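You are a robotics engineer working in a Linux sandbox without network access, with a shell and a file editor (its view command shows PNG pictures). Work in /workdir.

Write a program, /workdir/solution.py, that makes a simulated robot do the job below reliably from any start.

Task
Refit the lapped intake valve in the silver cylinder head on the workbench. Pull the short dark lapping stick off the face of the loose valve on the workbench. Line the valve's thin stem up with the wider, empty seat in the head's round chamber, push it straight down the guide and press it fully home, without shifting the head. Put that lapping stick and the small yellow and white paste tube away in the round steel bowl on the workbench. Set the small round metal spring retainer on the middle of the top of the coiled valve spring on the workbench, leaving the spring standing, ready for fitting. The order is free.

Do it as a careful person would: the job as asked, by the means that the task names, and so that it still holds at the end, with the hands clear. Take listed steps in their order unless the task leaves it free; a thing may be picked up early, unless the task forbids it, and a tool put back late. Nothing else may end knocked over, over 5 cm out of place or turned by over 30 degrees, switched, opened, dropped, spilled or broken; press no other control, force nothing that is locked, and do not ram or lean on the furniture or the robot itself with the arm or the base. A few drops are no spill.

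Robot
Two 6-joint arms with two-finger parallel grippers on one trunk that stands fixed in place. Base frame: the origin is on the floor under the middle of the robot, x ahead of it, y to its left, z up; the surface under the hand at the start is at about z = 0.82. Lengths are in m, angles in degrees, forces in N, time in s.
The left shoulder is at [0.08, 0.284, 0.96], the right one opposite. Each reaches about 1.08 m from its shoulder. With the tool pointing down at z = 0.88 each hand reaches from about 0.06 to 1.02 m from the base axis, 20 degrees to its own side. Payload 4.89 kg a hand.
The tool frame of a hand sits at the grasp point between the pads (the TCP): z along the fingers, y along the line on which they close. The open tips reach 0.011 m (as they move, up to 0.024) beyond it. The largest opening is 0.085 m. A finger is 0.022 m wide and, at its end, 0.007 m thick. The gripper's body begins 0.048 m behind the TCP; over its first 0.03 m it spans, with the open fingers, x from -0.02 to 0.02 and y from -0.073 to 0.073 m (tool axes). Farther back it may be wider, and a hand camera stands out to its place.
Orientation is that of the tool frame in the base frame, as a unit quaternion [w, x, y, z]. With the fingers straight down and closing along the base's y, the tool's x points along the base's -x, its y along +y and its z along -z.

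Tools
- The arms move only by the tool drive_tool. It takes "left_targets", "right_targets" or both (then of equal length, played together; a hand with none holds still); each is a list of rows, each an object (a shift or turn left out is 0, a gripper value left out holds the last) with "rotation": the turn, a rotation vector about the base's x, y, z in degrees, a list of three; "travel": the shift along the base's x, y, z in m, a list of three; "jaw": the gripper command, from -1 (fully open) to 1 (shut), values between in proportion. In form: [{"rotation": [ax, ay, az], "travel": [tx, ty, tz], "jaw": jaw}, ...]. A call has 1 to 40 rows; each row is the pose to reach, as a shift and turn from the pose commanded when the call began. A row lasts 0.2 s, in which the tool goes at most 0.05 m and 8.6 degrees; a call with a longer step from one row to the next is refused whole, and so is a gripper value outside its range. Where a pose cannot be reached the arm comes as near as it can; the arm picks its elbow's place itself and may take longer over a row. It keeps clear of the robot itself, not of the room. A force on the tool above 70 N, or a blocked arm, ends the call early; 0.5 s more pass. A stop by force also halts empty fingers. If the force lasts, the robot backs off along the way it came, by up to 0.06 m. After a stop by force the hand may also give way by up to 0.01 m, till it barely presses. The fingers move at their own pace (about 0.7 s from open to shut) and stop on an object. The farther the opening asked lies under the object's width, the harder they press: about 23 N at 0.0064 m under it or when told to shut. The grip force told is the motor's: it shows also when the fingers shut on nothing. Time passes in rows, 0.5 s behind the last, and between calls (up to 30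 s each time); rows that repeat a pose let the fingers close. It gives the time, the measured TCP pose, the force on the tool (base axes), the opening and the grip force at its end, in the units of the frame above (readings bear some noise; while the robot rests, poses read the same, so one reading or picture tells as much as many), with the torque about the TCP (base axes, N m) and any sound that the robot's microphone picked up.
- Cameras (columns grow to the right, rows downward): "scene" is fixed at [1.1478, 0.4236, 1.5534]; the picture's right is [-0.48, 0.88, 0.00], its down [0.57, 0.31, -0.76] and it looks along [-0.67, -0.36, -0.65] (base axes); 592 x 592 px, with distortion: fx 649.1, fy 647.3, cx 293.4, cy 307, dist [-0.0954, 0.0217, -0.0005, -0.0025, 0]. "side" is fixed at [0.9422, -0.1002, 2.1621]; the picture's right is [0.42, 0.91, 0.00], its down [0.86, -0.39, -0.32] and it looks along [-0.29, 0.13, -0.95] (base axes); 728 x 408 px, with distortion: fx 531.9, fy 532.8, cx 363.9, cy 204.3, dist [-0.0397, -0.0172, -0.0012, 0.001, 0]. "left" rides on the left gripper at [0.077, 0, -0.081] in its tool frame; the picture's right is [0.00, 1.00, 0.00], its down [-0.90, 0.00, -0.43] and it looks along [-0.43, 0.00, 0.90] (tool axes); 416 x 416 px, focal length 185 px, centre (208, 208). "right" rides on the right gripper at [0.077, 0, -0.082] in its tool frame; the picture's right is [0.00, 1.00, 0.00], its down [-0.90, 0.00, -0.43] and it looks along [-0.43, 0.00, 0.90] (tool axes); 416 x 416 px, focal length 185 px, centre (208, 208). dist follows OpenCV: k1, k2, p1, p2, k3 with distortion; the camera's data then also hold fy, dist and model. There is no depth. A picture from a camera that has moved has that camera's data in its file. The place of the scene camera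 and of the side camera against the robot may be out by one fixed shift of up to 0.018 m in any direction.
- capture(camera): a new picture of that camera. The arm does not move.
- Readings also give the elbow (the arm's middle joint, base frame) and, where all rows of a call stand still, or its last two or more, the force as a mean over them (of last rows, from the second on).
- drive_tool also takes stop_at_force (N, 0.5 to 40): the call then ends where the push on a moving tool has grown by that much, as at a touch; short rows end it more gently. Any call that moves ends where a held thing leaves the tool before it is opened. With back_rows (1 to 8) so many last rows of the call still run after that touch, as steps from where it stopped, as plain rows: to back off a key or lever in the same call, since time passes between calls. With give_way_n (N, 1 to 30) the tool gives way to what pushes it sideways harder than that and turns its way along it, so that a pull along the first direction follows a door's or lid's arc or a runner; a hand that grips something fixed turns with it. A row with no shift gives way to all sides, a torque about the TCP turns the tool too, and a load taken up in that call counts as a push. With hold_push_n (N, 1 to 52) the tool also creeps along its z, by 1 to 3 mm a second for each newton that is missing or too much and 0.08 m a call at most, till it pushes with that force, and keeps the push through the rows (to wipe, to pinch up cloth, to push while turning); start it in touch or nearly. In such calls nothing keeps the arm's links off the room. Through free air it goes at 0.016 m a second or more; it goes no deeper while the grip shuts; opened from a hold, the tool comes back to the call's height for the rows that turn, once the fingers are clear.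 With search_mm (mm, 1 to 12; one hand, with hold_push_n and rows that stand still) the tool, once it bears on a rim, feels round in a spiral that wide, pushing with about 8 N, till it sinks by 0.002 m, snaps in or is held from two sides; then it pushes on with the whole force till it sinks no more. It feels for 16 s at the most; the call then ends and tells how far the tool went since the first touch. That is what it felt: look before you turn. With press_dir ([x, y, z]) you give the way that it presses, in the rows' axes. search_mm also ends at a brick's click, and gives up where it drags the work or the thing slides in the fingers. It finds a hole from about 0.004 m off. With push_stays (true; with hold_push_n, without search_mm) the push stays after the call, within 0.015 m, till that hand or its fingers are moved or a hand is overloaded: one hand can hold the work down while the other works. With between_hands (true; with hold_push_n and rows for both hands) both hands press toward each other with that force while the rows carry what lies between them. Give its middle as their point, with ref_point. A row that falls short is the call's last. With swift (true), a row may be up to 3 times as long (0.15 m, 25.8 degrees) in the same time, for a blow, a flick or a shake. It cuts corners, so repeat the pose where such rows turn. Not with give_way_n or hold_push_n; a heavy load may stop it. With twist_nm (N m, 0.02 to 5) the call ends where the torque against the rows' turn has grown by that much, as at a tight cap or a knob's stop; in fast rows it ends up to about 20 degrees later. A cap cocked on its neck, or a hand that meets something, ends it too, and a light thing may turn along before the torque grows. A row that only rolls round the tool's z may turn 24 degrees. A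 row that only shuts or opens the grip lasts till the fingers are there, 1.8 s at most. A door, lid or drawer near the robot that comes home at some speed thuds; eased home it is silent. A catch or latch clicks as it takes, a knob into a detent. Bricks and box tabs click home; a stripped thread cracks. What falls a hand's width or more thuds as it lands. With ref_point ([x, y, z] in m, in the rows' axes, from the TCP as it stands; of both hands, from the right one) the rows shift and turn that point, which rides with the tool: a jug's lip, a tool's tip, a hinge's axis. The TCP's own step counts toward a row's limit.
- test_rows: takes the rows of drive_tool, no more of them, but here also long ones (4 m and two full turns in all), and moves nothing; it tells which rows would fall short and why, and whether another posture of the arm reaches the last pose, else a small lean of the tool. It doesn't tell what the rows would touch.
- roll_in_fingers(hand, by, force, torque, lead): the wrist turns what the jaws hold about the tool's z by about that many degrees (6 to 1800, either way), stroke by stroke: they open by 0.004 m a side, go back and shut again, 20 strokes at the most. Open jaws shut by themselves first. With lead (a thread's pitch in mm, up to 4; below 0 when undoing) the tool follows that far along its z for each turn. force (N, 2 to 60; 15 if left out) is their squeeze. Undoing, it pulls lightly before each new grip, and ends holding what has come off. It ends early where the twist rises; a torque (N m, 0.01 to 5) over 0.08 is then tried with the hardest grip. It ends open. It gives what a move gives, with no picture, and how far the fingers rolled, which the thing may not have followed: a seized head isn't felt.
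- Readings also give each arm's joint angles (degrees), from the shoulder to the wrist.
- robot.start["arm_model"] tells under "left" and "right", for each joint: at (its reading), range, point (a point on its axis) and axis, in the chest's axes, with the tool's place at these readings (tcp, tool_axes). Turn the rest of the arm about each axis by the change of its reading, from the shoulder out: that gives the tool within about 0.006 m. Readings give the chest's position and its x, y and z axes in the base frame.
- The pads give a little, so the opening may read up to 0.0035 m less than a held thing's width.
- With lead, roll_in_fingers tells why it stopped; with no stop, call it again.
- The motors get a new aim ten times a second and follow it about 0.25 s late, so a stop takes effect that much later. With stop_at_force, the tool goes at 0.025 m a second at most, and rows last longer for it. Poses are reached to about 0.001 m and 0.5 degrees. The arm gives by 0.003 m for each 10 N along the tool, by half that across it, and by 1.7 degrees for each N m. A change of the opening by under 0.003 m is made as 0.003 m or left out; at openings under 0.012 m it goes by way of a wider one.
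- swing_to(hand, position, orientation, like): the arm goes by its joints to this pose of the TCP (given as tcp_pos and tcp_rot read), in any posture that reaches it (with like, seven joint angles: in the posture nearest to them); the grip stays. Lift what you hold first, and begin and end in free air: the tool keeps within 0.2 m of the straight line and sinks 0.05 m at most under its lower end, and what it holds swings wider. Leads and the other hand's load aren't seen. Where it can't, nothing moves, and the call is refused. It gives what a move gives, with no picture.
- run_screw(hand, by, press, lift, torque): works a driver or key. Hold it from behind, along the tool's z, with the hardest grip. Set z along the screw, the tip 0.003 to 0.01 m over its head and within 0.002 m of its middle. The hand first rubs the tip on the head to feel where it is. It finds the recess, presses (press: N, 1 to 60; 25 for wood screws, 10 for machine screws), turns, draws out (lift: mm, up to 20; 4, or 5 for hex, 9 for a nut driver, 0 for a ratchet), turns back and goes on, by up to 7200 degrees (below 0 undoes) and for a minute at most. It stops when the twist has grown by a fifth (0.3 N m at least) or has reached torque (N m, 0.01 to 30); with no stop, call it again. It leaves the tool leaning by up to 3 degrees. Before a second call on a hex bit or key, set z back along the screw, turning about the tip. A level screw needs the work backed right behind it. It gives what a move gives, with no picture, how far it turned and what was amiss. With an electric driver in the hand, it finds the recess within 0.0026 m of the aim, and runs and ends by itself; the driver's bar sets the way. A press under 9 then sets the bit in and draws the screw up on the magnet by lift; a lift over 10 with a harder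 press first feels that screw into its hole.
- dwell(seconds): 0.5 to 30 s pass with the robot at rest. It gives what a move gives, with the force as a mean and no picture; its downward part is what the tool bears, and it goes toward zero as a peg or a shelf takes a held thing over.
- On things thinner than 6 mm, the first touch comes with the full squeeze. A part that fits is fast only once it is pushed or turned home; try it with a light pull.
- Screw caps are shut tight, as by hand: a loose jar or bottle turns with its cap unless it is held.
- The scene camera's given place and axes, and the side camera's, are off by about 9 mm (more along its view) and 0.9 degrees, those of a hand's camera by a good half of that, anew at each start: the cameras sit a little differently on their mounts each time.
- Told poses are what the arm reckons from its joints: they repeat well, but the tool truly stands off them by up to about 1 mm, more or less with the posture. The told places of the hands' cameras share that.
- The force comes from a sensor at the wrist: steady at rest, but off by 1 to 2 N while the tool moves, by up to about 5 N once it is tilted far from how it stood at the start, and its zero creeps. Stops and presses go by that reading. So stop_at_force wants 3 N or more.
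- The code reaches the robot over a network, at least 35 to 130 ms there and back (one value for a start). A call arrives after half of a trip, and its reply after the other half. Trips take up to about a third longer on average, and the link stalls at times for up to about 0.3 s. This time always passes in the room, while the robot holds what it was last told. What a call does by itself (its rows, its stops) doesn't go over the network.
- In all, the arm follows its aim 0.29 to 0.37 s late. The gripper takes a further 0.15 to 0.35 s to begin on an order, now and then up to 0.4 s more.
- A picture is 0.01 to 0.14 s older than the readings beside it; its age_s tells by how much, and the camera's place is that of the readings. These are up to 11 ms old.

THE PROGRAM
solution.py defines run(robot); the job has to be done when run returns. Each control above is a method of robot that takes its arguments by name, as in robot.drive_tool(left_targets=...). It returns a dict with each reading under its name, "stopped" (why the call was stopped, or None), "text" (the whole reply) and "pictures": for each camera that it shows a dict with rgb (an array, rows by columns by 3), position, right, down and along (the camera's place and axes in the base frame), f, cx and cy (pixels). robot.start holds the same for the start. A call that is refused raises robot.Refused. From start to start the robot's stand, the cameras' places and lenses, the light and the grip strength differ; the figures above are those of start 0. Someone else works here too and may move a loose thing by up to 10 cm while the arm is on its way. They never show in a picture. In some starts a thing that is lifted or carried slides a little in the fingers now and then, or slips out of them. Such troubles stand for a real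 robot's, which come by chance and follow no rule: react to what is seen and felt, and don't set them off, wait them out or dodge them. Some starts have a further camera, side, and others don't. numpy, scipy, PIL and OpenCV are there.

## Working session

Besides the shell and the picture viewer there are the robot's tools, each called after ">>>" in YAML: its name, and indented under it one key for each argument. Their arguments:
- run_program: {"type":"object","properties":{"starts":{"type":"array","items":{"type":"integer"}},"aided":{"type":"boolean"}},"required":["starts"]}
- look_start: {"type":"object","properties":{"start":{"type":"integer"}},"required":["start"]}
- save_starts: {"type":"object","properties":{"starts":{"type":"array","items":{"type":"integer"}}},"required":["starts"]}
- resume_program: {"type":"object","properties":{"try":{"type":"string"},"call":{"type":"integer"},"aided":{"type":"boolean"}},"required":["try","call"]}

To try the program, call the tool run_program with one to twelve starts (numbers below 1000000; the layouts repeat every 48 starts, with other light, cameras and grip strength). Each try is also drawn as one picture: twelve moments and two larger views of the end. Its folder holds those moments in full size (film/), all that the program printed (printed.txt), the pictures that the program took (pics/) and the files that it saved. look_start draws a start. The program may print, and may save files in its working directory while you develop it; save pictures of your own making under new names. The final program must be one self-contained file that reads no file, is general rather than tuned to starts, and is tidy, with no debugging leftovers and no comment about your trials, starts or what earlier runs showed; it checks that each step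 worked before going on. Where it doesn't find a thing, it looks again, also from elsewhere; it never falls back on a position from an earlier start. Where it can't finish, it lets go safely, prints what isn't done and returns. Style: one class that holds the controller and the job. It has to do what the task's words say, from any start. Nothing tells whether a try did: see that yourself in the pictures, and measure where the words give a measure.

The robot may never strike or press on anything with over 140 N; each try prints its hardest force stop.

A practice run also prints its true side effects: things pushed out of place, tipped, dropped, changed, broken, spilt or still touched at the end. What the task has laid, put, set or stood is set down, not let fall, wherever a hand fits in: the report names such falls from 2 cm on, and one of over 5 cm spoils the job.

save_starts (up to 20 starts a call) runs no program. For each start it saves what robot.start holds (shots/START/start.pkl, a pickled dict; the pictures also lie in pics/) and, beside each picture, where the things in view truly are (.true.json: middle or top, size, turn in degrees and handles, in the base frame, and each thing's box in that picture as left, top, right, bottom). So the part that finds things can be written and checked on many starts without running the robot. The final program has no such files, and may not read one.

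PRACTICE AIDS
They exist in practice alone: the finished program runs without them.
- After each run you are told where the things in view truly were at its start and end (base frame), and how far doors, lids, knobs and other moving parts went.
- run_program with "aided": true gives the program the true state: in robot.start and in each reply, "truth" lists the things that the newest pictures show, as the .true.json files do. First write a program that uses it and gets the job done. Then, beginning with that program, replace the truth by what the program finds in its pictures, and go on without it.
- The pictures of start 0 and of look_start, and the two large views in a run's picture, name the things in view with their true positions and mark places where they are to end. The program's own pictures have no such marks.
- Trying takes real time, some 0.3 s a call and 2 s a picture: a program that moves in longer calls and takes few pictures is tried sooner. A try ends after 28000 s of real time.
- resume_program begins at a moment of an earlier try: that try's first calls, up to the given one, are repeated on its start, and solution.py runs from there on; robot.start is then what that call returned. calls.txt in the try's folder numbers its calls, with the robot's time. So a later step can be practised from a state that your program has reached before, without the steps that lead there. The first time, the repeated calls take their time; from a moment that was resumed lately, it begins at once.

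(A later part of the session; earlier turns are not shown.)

>>> run_program:
  starts: [8,9,10,11,12,13,14,15]
  aided: true

```text
start 8: the program ran to its end; ended at 384 s after 175 calls; force stops 0; side effects: none; picture: runs/020_start8/film.png
truly, at the start (base frame, m): intake valve middle [0.585, 0.05, 0.835], turned -136.0 degrees; intake valve guide top [0.624, -0.108, 0.834], turned 15.0 degrees; lapping stick middle [0.648, 0.026, 0.829], turned -136.0 degrees; steel wash bowl middle [0.83, 0.01, 0.85], turned -90.0 degrees; valve paste tube middle [0.529, -0.27, 0.829], turned 10.0 degrees; spring retainer middle [0.43, 0.19, 0.823], turned -90.0 degrees; valve spring middle [0.55, 0.23, 0.838], turned -90.0 degrees; exhaust valve middle [0.63, -0.133, 0.867], turned 15.0 degrees; cylinder head middle [0.615, -0.119, 0.865], turned 15.0 degrees; tube cap middle [0.499, -0.27, 0.83], turned 10.0 degrees; wire brush middle [0.658, -0.359, 0.828], turned -110.0 degrees; cotton rag middle [0.578, 0.426, 0.821], its own corners [[0.47, 0.532, 0.822], [0.471, 0.317, 0.822], [0.689, 0.318, 0.821], [0.685, 0.538, 0.822]], 98% lying open; steel valve tray middle [0.75, 0.21, 0.842], turned -84.0 degrees
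truly, at the end (base frame, m): intake valve middle [0.585, 0.05, 0.835], turned -136.0 degrees; intake valve guide top [0.624, -0.108, 0.834], turned 15.0 degrees; lapping stick middle [0.648, 0.026, 0.829], turned -136.0 degrees; steel wash bowl middle [0.83, 0.01, 0.85], turned -90.0 degrees; valve paste tube middle [0.825, 0.019, 0.827], turned -151.0 degrees; spring retainer middle [0.43, 0.19, 0.823], turned -90.0 degrees; valve spring middle [0.55, 0.23, 0.838], turned -90.0 degrees; bottle cap middle [0.35, -0.75, 1.019], turned -90.0 degrees; labelled petrol bottle middle [0.35, -0.75, 0.921], turned -90.0 degrees; cotton rag middle [0.578, 0.426, 0.821], its own corners [[0.47, 0.532, 0.822], [0.471, 0.317, 0.822], [0.689, 0.318, 0.821], [0.685, 0.538, 0.822]], 98% lying open; paint brush middle [0.55, -0.63, 0.827], turned -70.0 degrees; wire brush middle [0.653, -0.348, 0.828], turned -108.0 degrees
scenario tube_brush
t=249 Trouble: injected drop of the tube.
t=284 Trouble: injected drop of the tube.
t=320 Trouble: injected drop of the tube.
t=384 All is done.

start 9: the program ran to its end; ended at 770 s after 366 calls; force stops 0; side effects: bench wire brush was pushed out of place; picture: runs/020_start9/film.png
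truly, at the start (base frame, m): intake valve middle [0.585, 0.1, 0.835], turned -136.0 degrees; intake valve guide top [0.624, -0.058, 0.834], turned 15.0 degrees; lapping stick middle [0.648, 0.076, 0.829], turned -136.0 degrees; steel wash bowl middle [0.83, 0.06, 0.85], turned -90.0 degrees; valve paste tube middle [0.529, -0.22, 0.829], turned 10.0 degrees; spring retainer middle [0.43, 0.24, 0.823], turned -90.0 degrees; valve spring middle [0.55, 0.28, 0.838], turned -90.0 degrees; cotton rag middle [0.578, 0.476, 0.821], its own corners [[0.47, 0.583, 0.822], [0.471, 0.367, 0.822], [0.689, 0.368, 0.821], [0.685, 0.588, 0.822]], 98% lying open; steel valve tray middle [0.75, 0.26, 0.842], turned -84.0 degrees; exhaust valve middle [0.63, -0.083, 0.867], turned 15.0 degrees; cylinder head middle [0.615, -0.069, 0.865], turned 15.0 degrees; tube cap middle [0.499, -0.22, 0.83], turned 10.0 degrees; torch middle [0.88, 0.47, 0.842], turned -75.0 degrees
truly, at the end (base frame, m): intake valve middle [0.585, 0.1, 0.835], turned -136.0 degrees; intake valve guide top [0.624, -0.058, 0.834], turned 15.0 degrees; lapping stick middle [0.648, 0.076, 0.829], turned -136.0 degrees; steel wash bowl middle [0.83, 0.06, 0.85], turned -90.0 degrees; valve paste tube middle [0.669, -0.189, 0.829], turned -13.0 degrees; spring retainer middle [0.43, 0.24, 0.823], turned -90.0 degrees; valve spring middle [0.55, 0.28, 0.838], turned -90.0 degrees; bottle cap middle [0.35, -0.7, 1.019], turned -90.0 degrees; labelled petrol bottle middle [0.35, -0.7, 0.921], turned -90.0 degrees; paint brush middle [0.55, -0.58, 0.827], turned -70.0 degrees; cotton rag middle [0.578, 0.476, 0.821], its own corners [[0.47, 0.583, 0.822], [0.471, 0.367, 0.822], [0.689, 0.368, 0.821], [0.685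, 0.588, 0.822]], 98% lying open; wire brush middle [0.649, -0.351, 0.828], turned -143.0 degrees
truly, parts that move: left workbench drawer slides from 0 (shut) to 320 (open) mm: 0 at the start, 0 to 0 on the way, 0 at the end
scenario tube_brush
t=251 Trouble: the tube slipped out of the right hand.
t=334 Trouble: the tube cannot be got clear of other things.
t=412 Trouble: the tube cannot be got clear of other things.
t=491 Trouble: the tube cannot be got clear of other things.
t=572 Trouble: the tube cannot be got clear of other things.
t=609 Trouble: the right hand missed the tube.
t=686 Trouble: the tube cannot be got clear of other things.
t=763 Trouble: the tube cannot be got clear of other things.
t=770 Not done: the paste tube is not in the bowl.

start 10: the program ran to its end; ended at 526 s after 228 calls; force stops 1, the hardest at 75 N; side effects: none; picture: runs/020_start10/film.png
truly, at the start (base frame, m): intake valve middle [0.585, 0.0, 0.835], turned -136.0 degrees; intake valve guide top [0.624, -0.158, 0.834], turned 15.0 degrees; lapping stick middle [0.648, -0.024, 0.829], turned -136.0 degrees; steel wash bowl middle [0.83, -0.04, 0.85], turned -90.0 degrees; valve paste tube middle [0.529, -0.32, 0.829], turned 10.0 degrees; spring retainer middle [0.43, 0.14, 0.823], turned -90.0 degrees; valve spring middle [0.55, 0.18, 0.838], turned -90.0 degrees; exhaust valve middle [0.63, -0.183, 0.867], turned 15.0 degrees; cylinder head middle [0.615, -0.169, 0.865], turned 15.0 degrees; tube cap middle [0.499, -0.32, 0.83], turned 10.0 degrees; cotton rag middle [0.578, 0.376, 0.821], its own corners [[0.47, 0.482, 0.822], [0.471, 0.267, 0.822], [0.689, 0.268, 0.821], [0.685, 0.488, 0.822]], 98% lying open; wire brush middle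 [0.658, -0.409, 0.828], turned -110.0 degrees; steel valve tray middle [0.75, 0.16, 0.842], turned -84.0 degrees
truly, at the end (base frame, m): intake valve middle [0.585, 0.0, 0.835], turned -136.0 degrees; intake valve guide top [0.624, -0.158, 0.834], turned 15.0 degrees; lapping stick middle [0.648, -0.024, 0.829], turned -136.0 degrees; steel wash bowl middle [0.83, -0.04, 0.85], turned -90.0 degrees; valve paste tube middle [0.828, -0.03, 0.833], turned 37.0 degrees; spring retainer middle [0.43, 0.14, 0.823], turned -90.0 degrees; valve spring middle [0.55, 0.18, 0.838], turned -90.0 degrees; labelled petrol bottle middle [0.35, -0.8, 0.921], turned -90.0 degrees; cotton rag middle [0.578, 0.376, 0.821], its own corners [[0.47, 0.482, 0.822], [0.471, 0.267, 0.822], [0.689, 0.268, 0.821], [0.685, 0.488, 0.822]], 98% lying open; paint brush middle [0.55, -0.68, 0.827], turned -70.0 degrees; wire brush middle [0.656, -0.408, 0.828], turned -110.0 degrees
truly, parts that move: right workbench drawer slides from 0 (shut) to 320 (open) mm: 0 at the start, 0 to 0 on the way, 0 at the end; left workbench drawer slides from 0 (shut) to 320 (open) mm: 0 at the start, 0 to 0 on the way, 0 at the end
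scenario tube_brush
t=252 Trouble: injected drop of the tube.
t=293 Trouble: injected drop of the tube.
t=338 Trouble: the right hand cannot get at the tube.
t=350 Trouble: stopped in row 10 (right hand): the force on the tool passed its limit at 75 N (the readings are from after the stop); the commanded pose is now the measured one.
t=386 Trouble: the right hand cannot get at the tube.
t=467 Trouble: injected drop of the tube.
t=526 All is done.

start 11: the program ran to its end; ended at 442 s after 205 calls; force stops 0; side effects: none; picture: runs/020_start11/film.png
truly, at the start (base frame, m): intake valve middle [0.585, 0.05, 0.835], turned -136.0 degrees; lapping stick middle [0.648, 0.026, 0.829], turned -136.0 degrees; steel wash bowl middle [0.83, 0.01, 0.85], turned -90.0 degrees; valve paste tube middle [0.529, -0.27, 0.829], turned 10.0 degrees; spring retainer middle [0.43, 0.19, 0.823], turned -90.0 degrees; valve spring middle [0.55, 0.23, 0.838], turned -90.0 degrees; exhaust valve middle [0.63, -0.133, 0.867], turned 15.0 degrees; cylinder head middle [0.615, -0.119, 0.865], turned 15.0 degrees; tube cap middle [0.499, -0.27, 0.83], turned 10.0 degrees; steel valve tray middle [0.75, 0.21, 0.842], turned -84.0 degrees; wire brush middle [0.658, -0.359, 0.828], turned -110.0 degrees; cotton rag middle [0.578, 0.426, 0.821], its own corners [[0.47, 0.532, 0.822], [0.471, 0.317, 0.822], [0.689, 0.318, 0.821], [0.685, 0.538, 0.822]], 98% lying open
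truly, at the end (base frame, m): intake valve middle [0.585, 0.05, 0.835], turned -136.0 degrees; intake valve guide top [0.624, -0.108, 0.834], turned 15.0 degrees; lapping stick middle [0.648, 0.026, 0.829], turned -136.0 degrees; steel wash bowl middle [0.83, 0.01, 0.85], turned -90.0 degrees; valve paste tube middle [0.828, 0.019, 0.833], turned 39.0 degrees; spring retainer middle [0.43, 0.19, 0.823], turned -90.0 degrees; valve spring middle [0.55, 0.23, 0.838], turned -90.0 degrees; bottle cap middle [0.35, -0.75, 1.019], turned -90.0 degrees; labelled petrol bottle middle [0.35, -0.75, 0.921], turned -90.0 degrees; cotton rag middle [0.578, 0.426, 0.821], its own corners [[0.47, 0.532, 0.822], [0.471, 0.317, 0.822], [0.689, 0.318, 0.821], [0.685, 0.538, 0.822]], 98% lying open; paint brush middle [0.55, -0.63, 0.827], turned -70.0 degrees; wire brush middle [0.653, -0.359, 0.828], turned -112.0 degrees
truly, parts that move: left workbench drawer slides from 0 (shut) to 320 (open) mm: 0 at the start, 0 to 0 on the way, 0 at the end; right workbench drawer slides from 0 (shut) to 320 (open) mm: 0 at the start, 0 to 0 on the way, 0 at the end
scenario tube_brush
t=246 Trouble: injected drop of the tube.
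t=280 Trouble: injected drop of the tube.
t=348 Trouble: the tube slipped out of the right hand.
t=391 Trouble: the tube slipped out of the right hand.
t=442 All is done.

start 12: the program ran to its end; ended at 529 s after 254 calls; force stops 0; side effects: none; picture: runs/020_start12/film.png
truly, at the start (base frame, m): intake valve middle [0.585, 0.1, 0.835], turned -136.0 degrees; intake valve guide top [0.624, -0.058, 0.834], turned 15.0 degrees; lapping stick middle [0.648, 0.076, 0.829], turned -136.0 degrees; steel wash bowl middle [0.83, 0.06, 0.85], turned -90.0 degrees; valve paste tube middle [0.529, -0.22, 0.829], turned 10.0 degrees; spring retainer middle [0.43, 0.24, 0.823], turned -90.0 degrees; valve spring middle [0.55, 0.28, 0.838], turned -90.0 degrees; exhaust valve middle [0.63, -0.083, 0.867], turned 15.0 degrees; cylinder head middle [0.615, -0.069, 0.865], turned 15.0 degrees; tube cap middle [0.499, -0.22, 0.83], turned 10.0 degrees; steel valve tray middle [0.75, 0.26, 0.842], turned -84.0 degrees; cotton rag middle [0.578, 0.476, 0.821], its own corners [[0.47, 0.583, 0.822], [0.471, 0.367, 0.822], [0.689, 0.368, 0.821], [0.685, 0.588, 0.822]], 98% lying open; wire brush middle [0.658, -0.309, 0.828], turned -110.0 degrees; torch middle [0.88, 0.47, 0.842], turned -75.0 degrees
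truly, at the end (base frame, m): intake valve middle [0.585, 0.1, 0.835], turned -136.0 degrees; intake valve guide top [0.624, -0.058, 0.834], turned 15.0 degrees; lapping stick middle [0.648, 0.076, 0.829], turned -136.0 degrees; steel wash bowl middle [0.83, 0.06, 0.85], turned -90.0 degrees; valve paste tube middle [0.827, 0.069, 0.827], turned -148.0 degrees; spring retainer middle [0.43, 0.24, 0.823], turned -90.0 degrees; valve spring middle [0.55, 0.28, 0.838], turned -90.0 degrees; bottle cap middle [0.35, -0.7, 1.019], turned -90.0 degrees; labelled petrol bottle middle [0.35, -0.7, 0.921], turned -90.0 degrees; paint brush middle [0.55, -0.58, 0.827], turned -70.0 degrees; cotton rag middle [0.578, 0.476, 0.821], its own corners [[0.47, 0.583, 0.822], [0.471, 0.367, 0.822], [0.689, 0.368, 0.821], [0.685, 0.588, 0.822]], 98% lying open; wire brush middle [0.658, -0.309, 0.828], turned -110.0 degrees
truly, parts that move: right workbench drawer slides from 0 (shut) to 320 (open) mm: 0 at the start, 0 to 0 on the way, 0 at the end; left workbench drawer slides from 0 (shut) to 320 (open) mm: 0 at the start, 0 to 0 on the way, 0 at the end
scenario tube_bowl
t=304 Trouble: injected drop of the tube.
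t=392 Trouble: injected drop of the tube.
t=432 Trouble: injected drop of the tube.
t=528 All is done.

start 13: the program ran to its end; ended at 376 s after 169 calls; force stops 0; side effects: none; picture: runs/020_start13/film.png
truly, at the start (base frame, m): intake valve middle [0.585, 0.0, 0.835], turned -136.0 degrees; intake valve guide top [0.624, -0.158, 0.834], turned 15.0 degrees; lapping stick middle [0.648, -0.024, 0.829], turned -136.0 degrees; steel wash bowl middle [0.83, -0.04, 0.85], turned -90.0 degrees; valve paste tube middle [0.529, -0.32, 0.829], turned 10.0 degrees; spring retainer middle [0.43, 0.14, 0.823], turned -90.0 degrees; valve spring middle [0.55, 0.18, 0.838], turned -90.0 degrees; exhaust valve middle [0.63, -0.183, 0.867], turned 15.0 degrees; cylinder head middle [0.615, -0.169, 0.865], turned 15.0 degrees; tube cap middle [0.499, -0.32, 0.83], turned 10.0 degrees; steel valve tray middle [0.75, 0.16, 0.842], turned -84.0 degrees; cotton rag middle [0.578, 0.376, 0.821], its own corners [[0.47, 0.483, 0.822], [0.471, 0.267, 0.822], [0.689, 0.268, 0.821], [0.685, 0.488, 0.822]], 98% lying open; wire brush middle [0.658, -0.409, 0.828], turned -110.0 degrees; torch middle [0.88, 0.37, 0.842], turned -75.0 degrees
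truly, at the end (base frame, m): intake valve middle [0.585, 0.0, 0.835], turned -136.0 degrees; lapping stick middle [0.648, -0.024, 0.829], turned -136.0 degrees; steel wash bowl middle [0.83, -0.04, 0.85], turned -90.0 degrees; valve paste tube middle [0.828, -0.031, 0.833], turned 36.0 degrees; spring retainer middle [0.43, 0.14, 0.823], turned -90.0 degrees; valve spring middle [0.55, 0.18, 0.838], turned -90.0 degrees; labelled petrol bottle middle [0.35, -0.8, 0.921], turned -90.0 degrees; cotton rag middle [0.578, 0.376, 0.821], its own corners [[0.47, 0.483, 0.822], [0.471, 0.267, 0.822], [0.689, 0.268, 0.821], [0.685, 0.488, 0.822]], 98% lying open; paint brush middle [0.55, -0.68, 0.827], turned -70.0 degrees; wire brush middle [0.651, -0.408, 0.828], turned -107.0 degrees
truly, parts that move: left workbench drawer slides from 0 (shut) to 320 (open) mm: 0 at the start, 0 to 0 on the way, 0 at the end; right workbench drawer slides from 0 (shut) to 320 (open) mm: 0 at the start, 0 to 0 on the way, 0 at the end
scenario tube_brush
t=248 Trouble: injected drop of the tube.
t=283 Trouble: injected drop of the tube.
t=318 Trouble: injected drop of the tube.
t=376 All is done.

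start 14: the program ran to its end; ended at 446 s after 204 calls; force stops 0; side effects: none; picture: runs/020_start14/film.png
truly, at the start (base frame, m): intake valve middle [0.585, 0.05, 0.835], turned -136.0 degrees; intake valve guide top [0.624, -0.108, 0.834], turned 15.0 degrees; lapping stick middle [0.648, 0.026, 0.829], turned -136.0 degrees; steel wash bowl middle [0.83, 0.01, 0.85], turned -90.0 degrees; valve paste tube middle [0.529, -0.27, 0.829], turned 10.0 degrees; spring retainer middle [0.43, 0.19, 0.823], turned -90.0 degrees; valve spring middle [0.55, 0.23, 0.838], turned -90.0 degrees; exhaust valve middle [0.63, -0.133, 0.867], turned 15.0 degrees; cylinder head middle [0.615, -0.119, 0.865], turned 15.0 degrees; tube cap middle [0.499, -0.27, 0.83], turned 10.0 degrees; wire brush middle [0.658, -0.359, 0.828], turned -110.0 degrees; cotton rag middle [0.578, 0.426, 0.821], its own corners [[0.47, 0.532, 0.822], [0.471, 0.317, 0.822], [0.689, 0.318, 0.821], [0.685, 0.538, 0.822]], 98% lying open; steel valve tray middle [0.75, 0.21, 0.842], turned -84.0 degrees
truly, at the end (base frame, m): intake valve middle [0.585, 0.05, 0.835], turned -136.0 degrees; intake valve guide top [0.624, -0.108, 0.834], turned 15.0 degrees; lapping stick middle [0.648, 0.026, 0.829], turned -136.0 degrees; steel wash bowl middle [0.83, 0.01, 0.85], turned -90.0 degrees; valve paste tube middle [0.826, 0.018, 0.827], turned -151.0 degrees; spring retainer middle [0.43, 0.19, 0.823], turned -90.0 degrees; valve spring middle [0.55, 0.23, 0.838], turned -90.0 degrees; bottle cap middle [0.35, -0.75, 1.019], turned -90.0 degrees; labelled petrol bottle middle [0.35, -0.75, 0.921], turned -90.0 degrees; cotton rag middle [0.578, 0.426, 0.821],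 its own corners [[0.47, 0.532, 0.822], [0.471, 0.317, 0.822], [0.689, 0.318, 0.821], [0.685, 0.538, 0.822]], 98% lying open; paint brush middle [0.55, -0.63, 0.827], turned -70.0 degrees; wire brush middle [0.662, -0.349, 0.828], turned -134.0 degrees
truly, parts that move: left workbench drawer slides from 0 (shut) to 320 (open) mm: 0 at the start, 0 to 0 on the way, 0 at the end
scenario tube_brush
t=246 Trouble: injected drop of the tube.
t=304 Trouble: injected drop of the tube.
t=336 Trouble: the right hand missed the tube.
t=378 Trouble: injected drop of the tube.
t=446 All is done.

start 15: the program ran to its end; ended at 500 s after 204 calls; force stops 0; side effects: none; picture: runs/020_start15/film.png
truly, at the start (base frame, m): intake valve middle [0.585, 0.1, 0.835], turned -136.0 degrees; lapping stick middle [0.648, 0.076, 0.829], turned -136.0 degrees; steel wash bowl middle [0.83, 0.06, 0.85], turned -90.0 degrees; valve paste tube middle [0.529, -0.22, 0.829], turned 10.0 degrees; spring retainer middle [0.43, 0.24, 0.823], turned -90.0 degrees; valve spring middle [0.55, 0.28, 0.838], turned -90.0 degrees; exhaust valve middle [0.63, -0.083, 0.867], turned 15.0 degrees; cylinder head middle [0.615, -0.069, 0.865], turned 15.0 degrees; cotton rag middle [0.578, 0.476, 0.821], its own corners [[0.47, 0.583, 0.822], [0.471, 0.367, 0.822], [0.689, 0.368, 0.821], [0.685, 0.588, 0.822]], 98% lying open; tube cap middle [0.499, -0.22, 0.83], turned 10.0 degrees; steel valve tray middle [0.75, 0.26, 0.842], turned -84.0 degrees; wire brush middle [0.658, -0.309, 0.828], turned -110.0 degrees; torch middle [0.88, 0.47, 0.842], turned -75.0 degrees
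truly, at the end (base frame, m): intake valve middle [0.585, 0.1, 0.835], turned -136.0 degrees; intake valve guide top [0.624, -0.058, 0.834], turned 15.0 degrees; lapping stick middle [0.648, 0.076, 0.829], turned -136.0 degrees; steel wash bowl middle [0.83, 0.06, 0.85], turned -90.0 degrees; valve paste tube middle [0.841, -0.259, 0.829], turned 61.0 degrees; spring retainer middle [0.43, 0.24, 0.823], turned -90.0 degrees; valve spring middle [0.55, 0.28, 0.838], turned -90.0 degrees; bottle cap middle [0.35, -0.7, 1.019], turned -90.0 degrees; labelled petrol bottle middle [0.35, -0.7, 0.921], turned -90.0 degrees; paint brush middle [0.55, -0.58, 0.827], turned -70.0 degrees; cotton rag middle [0.578, 0.476, 0.821], its own corners [[0.47, 0.583, 0.822], [0.471, 0.367, 0.822], [0.689, 0.368, 0.821], [0.685, 0.588, 0.822]], 98% lying open; wire brush middle [0.658, -0.309, 0.828], turned -110.0 degrees
truly, parts that move: right workbench drawer slides from 0 (shut) to 320 (open) mm: 0 at the start, 0 to 0 on the way, 0 at the end; left workbench drawer slides from 0 (shut) to 320 (open) mm: 0 at the start, 0 to 0 on the way, 0 at the end
scenario tube_brush
t=252 Trouble: injected drop of the tube.
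t=289 Trouble: something is in the right hand's way.
t=345 Trouble: something is in the right hand's way.
t=378 Trouble: something is in the right hand's way.
t=410 Trouble: something is in the right hand's way.
t=441 Trouble: the right hand cannot get at the tube.
t=464 Trouble: something is in the right hand's way.
t=492 Trouble: the right hand cannot get at the tube.
t=500 Not done: the paste tube is not in the bowl.
```

```bash
cd /workdir; ls; ls runs | tail -30; cat dev/lg.sh; wc -l dev/main.py dev/job.py
```

```text
__pycache__
dev
pics
runs
shots
solution.py
start0
summ.py
017_start43
017_start44
017_start45
017_start46
018_start5001
018_start5013
018_start5025
018_start5042
018_start5043
018_start60004
018_start60010
018_start60025
018_start60032
018_start700001
019_start0
019_start1
019_start2
019_start3
019_start4
019_start5
019_start6
019_start7
020_start10
020_start11
020_start12
020_start13
020_start14
020_start15
020_start8
020_start9
#!/bin/sh
# lg.sh run from-pattern nth lines
awk -v p="$2" -v n="$3" '$0 ~ p {c++} c>=n' /workdir/runs/$1/log.txt | grep -v "TEXT \['stopped in row [0-9]* ([a-z]* hand): the force on the tool ch\|<park\|^find \|^pick_up\|^fallen_on\|^clear_hands\|      pic " | sed 's/ e \[[^]]*\]//; s/  */ /g' | cut -c1-150 | head -$4
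  445 dev/main.py
  849 dev/job.py
 1294 total
```

```bash
cd /workdir; cat dev/main.py
```

```text
"""Refit the lapped intake valve, put its tools away and set the retainer on the spring.

Things are found by matching their outlines in the pictures of the two hand cameras. The left hand
holds the valve by its stem while the right pulls the stick off. The right hand then takes the
valve by its rim, has the stem's place measured by the left camera, and pushes it down the guide.
Lengths are in m unless they are said to be in mm. A pose is a 4 x 4 matrix.
"""
import itertools

import cv2
import numpy as np
from scipy.optimize import least_squares
from scipy.spatial.transform import Rotation

MM, DEG = 0.001, np.pi / 180
X, Y, Z = np.eye(3)
TABLE, BOWL_FLOOR = 0.82, 0.823
SIDES = {'left': 1, 'right': -1}
DOWNWARD = np.diag([-1.0, 1.0, -1.0])
FULL_OPENING = 0.085
CAMERA = np.array([0.077, 0, -0.081])
JOINTS = [0, 1, 3, 4, 5, 6]
YAWS = np.array([0, 30, -30, 60, -60, 90, -90, 120, -120, 150, -150, 180]) * DEG
MAP_MIDDLE, MAP_HALF, MAP_CELL = (0.6, 0), 0.7, 0.005
# The height that things of unknown height are taken to have: when reaching past them, and to be safe.
LOW, TALL = 0.05, 0.2
TRIES = 12


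# ---------------------------------------------------------------- geometry

def unit(v):
    return v / (np.linalg.norm(v, axis=-1, keepdims=True) + 1e-12)


def dot(a, b):
    return (a * b).sum(-1, keepdims=True)


def turn(vector):
    return Rotation.from_rotvec(vector).as_matrix()


def turn_between(start, end):
    return Rotation.from_matrix(end[:3, :3] @ start[:3, :3].T).as_rotvec()


def pose_of(position, rotation=np.eye(3)):
    return np.block([[rotation, np.reshape(position, (3, 1))], [np.zeros(3), 1]])


def pose_along(position, x, z):
    """The pose with this x axis and with its z axis as near to z as can be."""
    x = unit(x)
    z = unit(z - x * (z @ x))
    return pose_of(position, np.array([x, np.cross(z, x), z]).T)


def upright(position, yaw=0.0, lean=(0, 0, 0)):
    """A tool pose with the fingers down, turned about the vertical and then leant."""
    return pose_of(position, turn(lean) @ turn(Z * yaw) @ DOWNWARD)


def yaw_and_lean(pose):
    axis = np.cross(-Z, pose[:3, 2])
    lean = unit(axis) * np.arctan2(np.linalg.norm(axis), -pose[2, 2])
    level = turn(-lean) @ pose[:3, :3] @ DOWNWARD
    return np.arctan2(level[1, 0], level[0, 0]), lean


def shift(x=0.0, y=0.0, z=0.0):
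    return pose_of((x, y, z))


def spin(axis, degrees):
    return pose_of((0, 0, 0), turn(axis * degrees * DEG))


def inverse(pose):
    return np.linalg.inv(pose)


def at(pose):
    return pose[:3, 3]


def moved(pose, points):
    return np.asarray(points) @ pose[:3, :3].T + at(pose)


def apart(a, b):
    """The distance between two poses as seen from above."""
    return np.linalg.norm(a[:2, 3] - b[:2, 3])


def finger_reach(opening):
    """How far the finger tips stand out beyond the TCP."""
    return np.sqrt(0.057 ** 2 - (opening / 2 - 0.005) ** 2) - 0.033


def hand_points(opening):
    """Points on the outside of a hand, in its tool frame: fingers, links, body, wrist and camera."""
    half, tips = opening / 2, finger_reach(opening)
    slices = [(0, 0.011, half + 0.007, tips), (0, 0.011, half + 0.013, -0.005), (0, 0.018, half + 0.034, -0.03),
              (0, 0.02, 0.055 + half / 2, -0.05), (0, 0.038, 0.05, -0.085), (0, 0.045, 0.045, -0.14),
              (0, 0.06, 0.06, -0.22), (CAMERA[0], 0.024, 0.022, -0.07), (CAMERA[0], 0.024, 0.022, -0.11)]
    return np.array([(x + i * dx, j * dy, z) for x, dx, dy, z in slices
                     for i in (-1, 1) for j in (-1, -0.5, 0, 0.5, 1)])


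# ---------------------------------------------------------------- the parts
# An outline is a table of edge pieces, written in mm. Each lies on a circle (middle, axis, radius),
# at the place where the edge's outward normal makes a given angle with the axis in the picture.
# Its last three numbers tell whether the inside is lighter, greyer and yellower than the outside.

DARK, LIGHT, STEEL, GREY, YELLOW = (-1, 0, 0), (1, 0, 0), (0.3, 0.7, 0), (0, 1, 0), (0, 0, 1)


def arc(middle, axis, radius, tone, angles):
    return [[*np.multiply(middle, MM), *unit(np.array(axis, float)), radius * MM, angle * DEG, *tone]
            for angle in angles]


def ring(middle, radius, tone, count, axis=Z):
    return arc(middle, axis, radius, tone, np.arange(count) * 360 / count)


def rod(start, end, radius, tone, count):
    """Both flanks of a round part that lies along x; the radius may be a pair, for a taper."""
    radii = np.linspace(*np.broadcast_to(radius, 2), count)
    return [piece for x, r in zip(np.linspace(start, end, count), radii)
            for piece in arc((x, 0, 0), X, r, tone, (90, -90))]


def border(corners, tone, step):
    """Straight edges from corner to corner, with the inside on their left as seen from above."""
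    pieces = []
    for a, b in itertools.pairwise(np.array(corners, float)):
        count = round(np.linalg.norm(b - a) / step)
        for t in (np.arange(count) + 0.5) / count:
            pieces += arc((*(a + (b - a) * t), 0), (*(b - a), 0), 0, tone, [90])
    return pieces


# The valve's frame has its origin in the face and x along the stem; the stick shares it.
# The head's frame has its origin in the deck, above the guide of the empty seat.
STEM = rod(20, 65, 2.3, STEEL, 10) + 2 * arc((68, 0, 0), X, 2, STEEL, [0])
STEM_END = rod(41, 65, 2.3, GREY, 7) + 2 * arc((68, 0, 0), X, 2.2, GREY, (-30, 0, 30))
FACE = ring((0, 0, 0), 12.5, GREY, 24, X)
VALVE = (rod(20, 65, 2, GREY, 8) + 2 * arc((68, 0, 0), X, 1.5, GREY, (-30, 0, 30)) + rod(7, 12, 1.7, GREY, 2)
         + arc((17, 0, 0), X, 1, LIGHT, (150, 180, 210))
         + arc((0.5, 0, 0), X, 12.3, DARK, np.outer((8, 15, 30, 60, 90, 120, 150, 165), (1, -1)).ravel()))
SHAFT = (rod(-7, -13, (6, 4.8), DARK, 3) + rod(-19, -47, 4.1, DARK, 5) + rod(-19, -47, 2, GREY, 4)
         + arc((-52.3, 0, 0), X, 3, STEEL, (-30, 0, 30)) + rod(-55, -65, 4.8, GREY, 3) + rod(-55, -64, 3.2, LIGHT, 2)
         + arc((-69, 0, 0), X, 3, GREY, (150, 180, 210)))
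CUP = arc((-1, 0, 0), X, 8.8, DARK, (-90, -45, -15, -5, 5, 15, 45, 90))
TUBES = [border([(21, 11), (-28.5, 19), (-28.5, -19), (21, -11)], tone, 5)
         + border([(0, 14), (-19, 17), (-19, -17), (0, -14), (0, 14)], YELLOW, 5)
         + rod(28, 33, 7.3, tone, 2) + arc((35, 0, 0), X, 7.3, tone, (-20, 0, 20)) for tone in (LIGHT, DARK)]
DECK = (ring((3.2, -13.6, 0), 27, DARK, 24)
        + border([(-48.1, -60), (-48.1, 29), (-63.5, 29), (-63.5, -60), (-48.1, -60)], DARK, 8)
        + [piece for x, y in ((-31.9, -40.6), (-29.9, 19.4), (32.1, -40.6), (29.1, 19.4))
           for piece in ring((x, y, 0), 4.4, DARK, 12)])
SPRING_TOP = ring((0, 0, 0), 7.2, DARK, 20) + ring((0, 0, 0), 10.4, (0.4, -0.2, 0), 20)
SPRING_SIDE = ([piece for z in range(-33, -3, 4) for piece in arc((0, 0, z), Z, 10.4, DARK, (90, -90))]
               + arc((0, 0, -35), Z, 10.4, DARK, (120, 150, 180, 210, 240)) + ring((0, 0, 0), 7.2, DARK, 12))
RETAINERS = [ring((0, 0, 0), 10.7, tone, 20) + ring((0, 0, 4), 2.6, DARK, 10) for tone in (LIGHT, GREY, DARK)]

OUTLINES = {
    'head': [DECK], 'bowl': [ring((0, 0, -3), 74, GREY, 60)], 'tube': TUBES, 'spring': [SPRING_TOP, SPRING_SIDE],
    'retainer': RETAINERS, 'valve and stick': [VALVE + SHAFT], 'stick': [SHAFT + CUP],
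    'valve': [VALVE + arc((0.5, 0, 0), X, 12.3, DARK, (172, 177, 183, 188))],
}
PARTED = ('valve', 'stick')
# How each lies at rest: the height of its origin in mm, and the slope of its x axis (None if round).
RESTS = {'head': (90, 0), 'bowl': (60, None), 'tube': (10, 0), 'spring': (36, None), 'retainer': (2, None),
         'valve and stick': (12.4, 5), 'stick': (9, 3), 'valve': (12.3, -9)}
# For a close look from above: the height of the TCP over the bench in mm, and the score that is sure.
LOOKS = {'head': (190, 0.75), 'bowl': (160, 0.48), 'tube': (110, 0.62), 'spring': (90, 0.7), 'retainer': (85, 0.75),
         'valve and stick': (135, 0.64), 'stick': (105, 0.55), 'valve': (105, 0.6)}
LIKELY = 0.65
# How each is taken, in mm: where along x, how far above that the TCP is, the opening before,
# and the least and the greatest width of a good grip.
GRASPS = {'tube': (6, 16, 52, 17, 42), 'retainer': (0, 24.8, 32, 9, 23), 'stick': (-34, 17, 24, 6, 13),
          'valve and stick': (28, 14, 24, 3, 7), 'valve': (28, 14, 22, 3, 7)}
# The room that the bulky things take up, in mm: from and to in x, from and to in y, and their height.
BULKS = {'head': (-88, 65, -96, 79, 90), 'tube': (-29, 35, -19, 19, 0), 'spring': (-11, 11, -11, 11, 38)}
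DECK_MIDDLE, DECK_HALF = (-0.015, -0.015), 0.054
PITCHES = (0, 15, -15, 30, -30, 45, -45)
TIP = np.array([0.068, 0, 0])
GUIDE_DEPTH, SEAT_DEPTH = 0.033, 0.009
SEATED = ring((0, 0, -9), 12.5, LIGHT, 24)

# Tool poses in the valve's frame: on the stem, on the stick, and round the rim.
ON_STEM = shift(0.028, 0, 0.014) @ spin(X, 180)
ON_STICK = spin(X, -90) @ shift(-0.038, 0, 0.016) @ spin(X, 180)
ON_RIM = pose_along((-0.0175, 0, 0), Z, X)


def trace(outline, positions, rotations, eye):
    """Edge points and their outward normals for several poses of an outline, as seen from eye."""
    middle = positions[:, None] + outline[:, :3] @ rotations.transpose(0, 2, 1)
    axis = outline[:, 3:6] @ rotations.transpose(0, 2, 1)
    sight = unit(middle - eye)
    across = unit(np.cross(sight, axis) + 1e-9)
    normal = np.cos(outline[:, 7:8]) * np.cross(across, sight) + np.sin(outline[:, 7:8]) * across
    return middle + outline[:, 6:7] * unit(normal - axis * dot(axis, normal)), normal


def middle_of(name, pose):
    points = np.array(OUTLINES[name][0])[:, :3]
    return moved(pose, (points.min(0) + points.max(0)) / 2 * (name != 'head'))


# ---------------------------------------------------------------- pictures
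# A view is a picture with its camera's pose. Its colours are scaled so that the bench is white.
# 'free' marks the pixels that the hand does not hide.

def blur(image, sigma):
    return cv2.GaussianBlur(image, (0, 0), sigma)


def sample(image, pixels, mode=cv2.INTER_LINEAR):
    return cv2.remap(image, pixels.astype(np.float32), None, mode)


def project(view, points):
    local = (points - at(view['pose'])) @ view['pose'][:3, :3]
    return local[..., :2] / np.maximum(local[..., 2:], MM) * view['f'] + view['centre']


def on_level(view, pixels, z=TABLE):
    eye = at(view['pose'])
    rays = np.insert((pixels - view['centre']) / view['f'], 2, 1, -1) @ view['pose'][:3, :3].T
    return eye + rays * (z - eye[2]) / rays[..., 2:]


def level_grid(middle, half, step, z):
    offsets = np.arange(-half, half + step / 2, step)
    x, y = np.meshgrid(middle[0] + offsets, middle[1] + offsets, indexing='ij')
    return np.dstack([x, y, np.full_like(x, z)])


def tones(image):
    """Lightness, greyness and yellowness."""
    light = image.mean(2)
    red, green, blue = (image / (light[..., None] + 0.15)).transpose(2, 0, 1)
    return light, blue - red, green - blue


def slopes_of(plane):
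    return np.dstack([cv2.Sobel(plane, -1, 1, 0), cv2.Sobel(plane, -1, 0, 1)])


def edge_maps(image, sigma):
    """The slopes of the three tones, evened out so that any clear edge gives about 1."""
    light, grey, yellow = tones(blur(image, sigma))
    maps = []
    for tone, faint in ((light, 0.1 * (blur(light, 4 * sigma) + 0.2)), (grey, 0.05), (yellow, 0.08)):
        slope = slopes_of(tone) * (sigma / 3)
        maps.append(slope / np.sqrt(2 * blur((slope ** 2).sum(2), 2.5 * sigma) + faint ** 2)[..., None])
    return maps


def doubled(image):
    return cv2.resize(image, None, fx=2, fy=2, interpolation=cv2.INTER_CUBIC)


def make_view(picture, opening, wood):
    axes = Rotation.from_matrix(np.array([picture[key] for key in ('right', 'down', 'along')]).T).as_matrix()
    image = (picture['rgb'] / wood).astype(np.float32)
    rows, columns = np.indices(image.shape[:2])
    aside = np.maximum(np.abs(columns - picture['cx']) - opening * 750 - 25, 0)
    return {'pose': pose_of(picture['position'], axes), 'f': picture['f'], 'image': image,
            'centre': np.array([picture['cx'], picture['cy']]) - 0.5,
            'free': (rows < picture['cy'] + 22 + aside / 2).astype(np.float32),
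            'edges': edge_maps(doubled(image), 1.4), 'signed': True}


def changes(view, earlier, z):
    """A view with only those edges, of either sign, that an earlier view of the level z does not have."""
    back = project(earlier, on_level(view, np.indices(view['free'].shape).T, z))
    now, before = (slopes_of(np.log(blur(doubled(image.mean(2)), 1.2).clip(0) + 0.15))
                   for image in (view['image'], sample(earlier['image'], back, cv2.INTER_CUBIC)))
    slack = 0.15 + 0.35 * cv2.dilate(np.linalg.norm(before, axis=2), np.ones((3, 3)))
    strength = (2.5 * (np.linalg.norm(now - before, axis=2) - slack)).clip(0, 1)
    return dict(view, edges=[unit(now - before) * strength[..., None]], signed=False,
                free=view['free'] * sample(earlier['free'], back))


def remounted(view, mount):
    return dict(view, pose=view['pose'] @ pose_of(mount[:3], turn(mount[3:])))


def between_fingers(view):
    return dict(view, free=np.ones_like(view['free']))


def match(view, outline, positions, rotations):
    """How well the picture bears out an outline in each of several poses: about 1 at best."""
    points, normals = trace(outline, positions, rotations, at(view['pose']))
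    pixels = project(view, points)
    inward = unit(pixels - project(view, points + normals * 1e-4))
    support = sum(dot(sample(slopes, 2 * pixels + 0.5), inward)[..., 0] * weights
                  for slopes, weights in zip(view['edges'], outline[:, 8:].T) if weights.any())
    support = support if view['signed'] else support ** 2
    return (support * sample(view['free'], pixels)).sum(1) / np.abs(outline[:, 8:]).sum()


def fit(sights, pose, spread):
    """The pose near the given one that best explains pairs of a view and an outline, and its score.

    The spread tells how far the pose may be off: along its own axes in mm, about them in degrees.
    """
    sights = [(view, np.array(outline)) for view, outline in sights]
    random = np.random.default_rng(0)
    scale = np.multiply(spread, [MM] * 3 + [DEG] * 3)
    best, width = np.zeros(6), np.eye(6)
    for count in [1500] + [200] * 14:
        tries = best + random.normal(size=(count, 6)) @ width * (scale > 0)
        tries[0] = best
        positions = moved(pose, (tries * scale)[:, :3])
        rotations = pose[:3, :3] @ turn((tries * scale)[:, 3:])
        scores = np.mean([match(view, outline, positions, rotations) for view, outline in sights], 0)
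        order = np.argsort(0.003 * (tries ** 2).sum(1) - scores)[:16]
        best, rest = tries[order[0]], tries[order] - tries[order[0]]
        width = np.linalg.cholesky(0.8 * rest.T @ rest / len(rest) + 0.15 * width.T @ width).T
    return pose_of(positions[order[0]], rotations[order[0]]), scores[order[0]]


def refit(view, name, pose, spread):
    """The best fit of any of a thing's outlines."""
    return max((fit([(view, outline)], pose, spread) for outline in OUTLINES[name]), key=lambda sighting: sighting[1])


def scan(view, outline, z, middle, half, turns):
    """The few likeliest level poses of an outline at height z, within a square about middle."""
    outline = np.array(outline)
    step = max(1.2 * MM, (view['pose'][2, 3] - z) / view['f'])
    edge = int(np.max(np.linalg.norm(outline[:, :2], axis=1) + outline[:, 6]) / step) + 2
    grid = level_grid(middle, half + edge * step, step, z)
    pixels = project(view, grid)
    free = cv2.erode(sample(view['free'], pixels), np.ones((7, 7)))
    planes = [slopes[..., k] * free for slopes in edge_maps(sample(view['image'], pixels, cv2.INTER_CUBIC), 1.0)
              for k in (1, 0)]
    size = len(grid) - 2 * edge
    angles = np.arange(turns) * 360 * DEG / turns
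    scores = np.zeros((turns, size, size), np.float32)
    shapes = trace(outline, np.zeros((turns, 3)), turn(angles[:, None] * Z), 100 * Z)
    for score, points, normals in zip(scores, *shapes):
        weights = -(outline[:, 8:, None] * normals[:, None, :2]).reshape(-1, 6).astype(np.float32)
        for piece, k in np.argwhere(np.abs(weights) > 0.1):
            i, j = np.round(points[piece, :2] / step).astype(int) + edge
            score += weights[piece, k] * planes[k][i:i + size, j:j + size]
    best = scores.max(0)
    peaks = np.argwhere((best == cv2.dilate(best, np.ones((13, 13)))) & (best > 0))
    return [pose_of(grid[i + edge, j + edge], turn(Z * angles[scores[:, i, j].argmax()]))
            for i, j in sorted(peaks, key=lambda cell: -best[tuple(cell)])[:4]]


def spot(view, name, middle, half, surface=TABLE):
    """Poses in which a thing may lie on a level surface, with their scores, the best first."""
    height, slope = RESTS[name]
    found = []
    for outline in OUTLINES[name]:
        for pose in scan(view, outline, surface + height * MM, middle, half, 1 if slope is None else 72):
            loose = 9 if outline is SPRING_SIDE else 3
            found.append(fit([(view, outline)], pose @ spin(Y, -(slope or 0)),
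                             (loose, loose, 0, 0, 0, 0 if slope is None else 3)))
    return sorted(found, key=lambda sighting: -sighting[1])


def spot_all(view, name):
    return spot(view, name, at(view['pose']) + 0.02 * X, 0.17)


def likely(name, sightings):
    """The few poses among the sightings of a thing that are worth a closer look, the best first."""
    return [pose for pose, score in sorted(sightings, key=lambda sighting: -sighting[1])[:3]
            if score > LIKELY * LOOKS[name][1]]


def spot_on_head(view, name, head):
    """The likeliest pose and its score, in a view of changes, for a thing on the deck or leaning out of the port."""
    outline = np.array(rod(12, 65, 2.3, LIGHT, 12) + FACE if name == 'valve' else OUTLINES[name][0])
    outline[:, 8:] = LIGHT
    height, slope = RESTS[name]
    deck = moved(head, level_grid(DECK_MIDDLE, DECK_HALF, 3 * MM, 0).reshape(-1, 3))
    port = moved(head, level_grid((0, 0), 0.015, 3 * MM, 0).reshape(-1, 3))
    found = []
    for dip in (-(slope or 0), 25, 40, 55, 70) if name == 'valve' else (-(slope or 0),):
        poses = []
        for yaw in range(0, 360, 10):
            tilt = spin(Z, yaw) @ spin(Y, dip)
            positions = port - moved(tilt, TIP) if dip > 20 else deck - middle_of(name, tilt)
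            positions[:, 2] = head[2, 3] + max(height * MM, -moved(tilt, TIP)[2] - GUIDE_DEPTH)
            scores = match(view, outline, positions, tilt[None, :3, :3])
            poses.append((scores.max(), shift(*positions[scores.argmax()]) @ tilt))
        found.append(fit([(view, outline)], max(poses, key=lambda pose: pose[0])[1], (2, 2, 1, 0, 4, 3)))
    return max(found, key=lambda sighting: sighting[1])


def grain_matches(first, second, middle, search):
    """Where patches of the bench's grain lie in two views: (pixel, pixel, sharpness) for each."""
    grid, grain, usable = level_grid(middle, 0.16, MM, TABLE), [], True
    for view in (first, second):
        pixels = project(view, grid)
        flat = np.log(sample(view['image'].mean(2), pixels, cv2.INTER_CUBIC).clip(0) + 0.08)
        grain.append(blur(flat, 1) - blur(flat, 5))
        usable &= cv2.erode(sample(view['free'], pixels), np.ones((41, 41))) > 0.99
    size, wide = 16, 16 + search
    for i, j in itertools.product(range(wide, len(grid) - wide, size), repeat=2):
        if not usable[i, j]:
            continue
        scores = cv2.matchTemplate(grain[1][i - wide:i + wide + 1, j - wide:j + wide + 1],
                                   grain[0][i - size:i + size + 1, j - size:j + size + 1], cv2.TM_CCOEFF_NORMED)
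        peak = np.array(np.unravel_index(scores.argmax(), scores.shape))
        if scores.max() < 0.75 or np.abs(peak - search).max() == search:
            continue
        s = scores[peak[0] - 1:peak[0] + 2, peak[1] - 1:peak[1] + 2]
        mixed = (s[0, 2] + s[2, 0] - s[0, 0] - s[2, 2]) / 4
        bend = np.array([[2 * s[1, 1] - s[0, 1] - s[2, 1], mixed], [mixed, 2 * s[1, 1] - s[1, 0] - s[1, 2]]])
        if np.linalg.eigvalsh(bend)[0] > 0.01:
            offset = peak - search + np.linalg.solve(bend, [s[2, 1] - s[0, 1], s[1, 2] - s[1, 0]]) / 2
            yield (project(first, grid[i, j]), project(second, grid[i, j] + [*offset * MM, 0]),
                   np.linalg.cholesky(bend * 10))


def find_mount(views, middle):
    """The shift and turn of a camera on its mount that make its views of the bench agree."""
    def misfit(mount):
        gaps = [(on_level(remounted(a, mount), in_a) - on_level(remounted(b, mount), in_b))[:, None, :2] @ sharpness
                for a, b, in_a, in_b, sharpness in pairs]
        return np.r_[np.concatenate(gaps).ravel() / (0.3 * MM), mount / 0.01]

    mount = np.zeros(6)
    for search, loss in ((24, 'soft_l1'), (5, 'cauchy'), (2, 'cauchy')):
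        pairs = []
        for a, b in itertools.combinations(views, 2):
            if matches := list(grain_matches(remounted(a, mount), remounted(b, mount), middle, search)):
                pairs.append((a, b, *map(np.array, zip(*matches))))
        mount = least_squares(misfit, mount, loss=loss, x_scale=MM).x
    return mount
```

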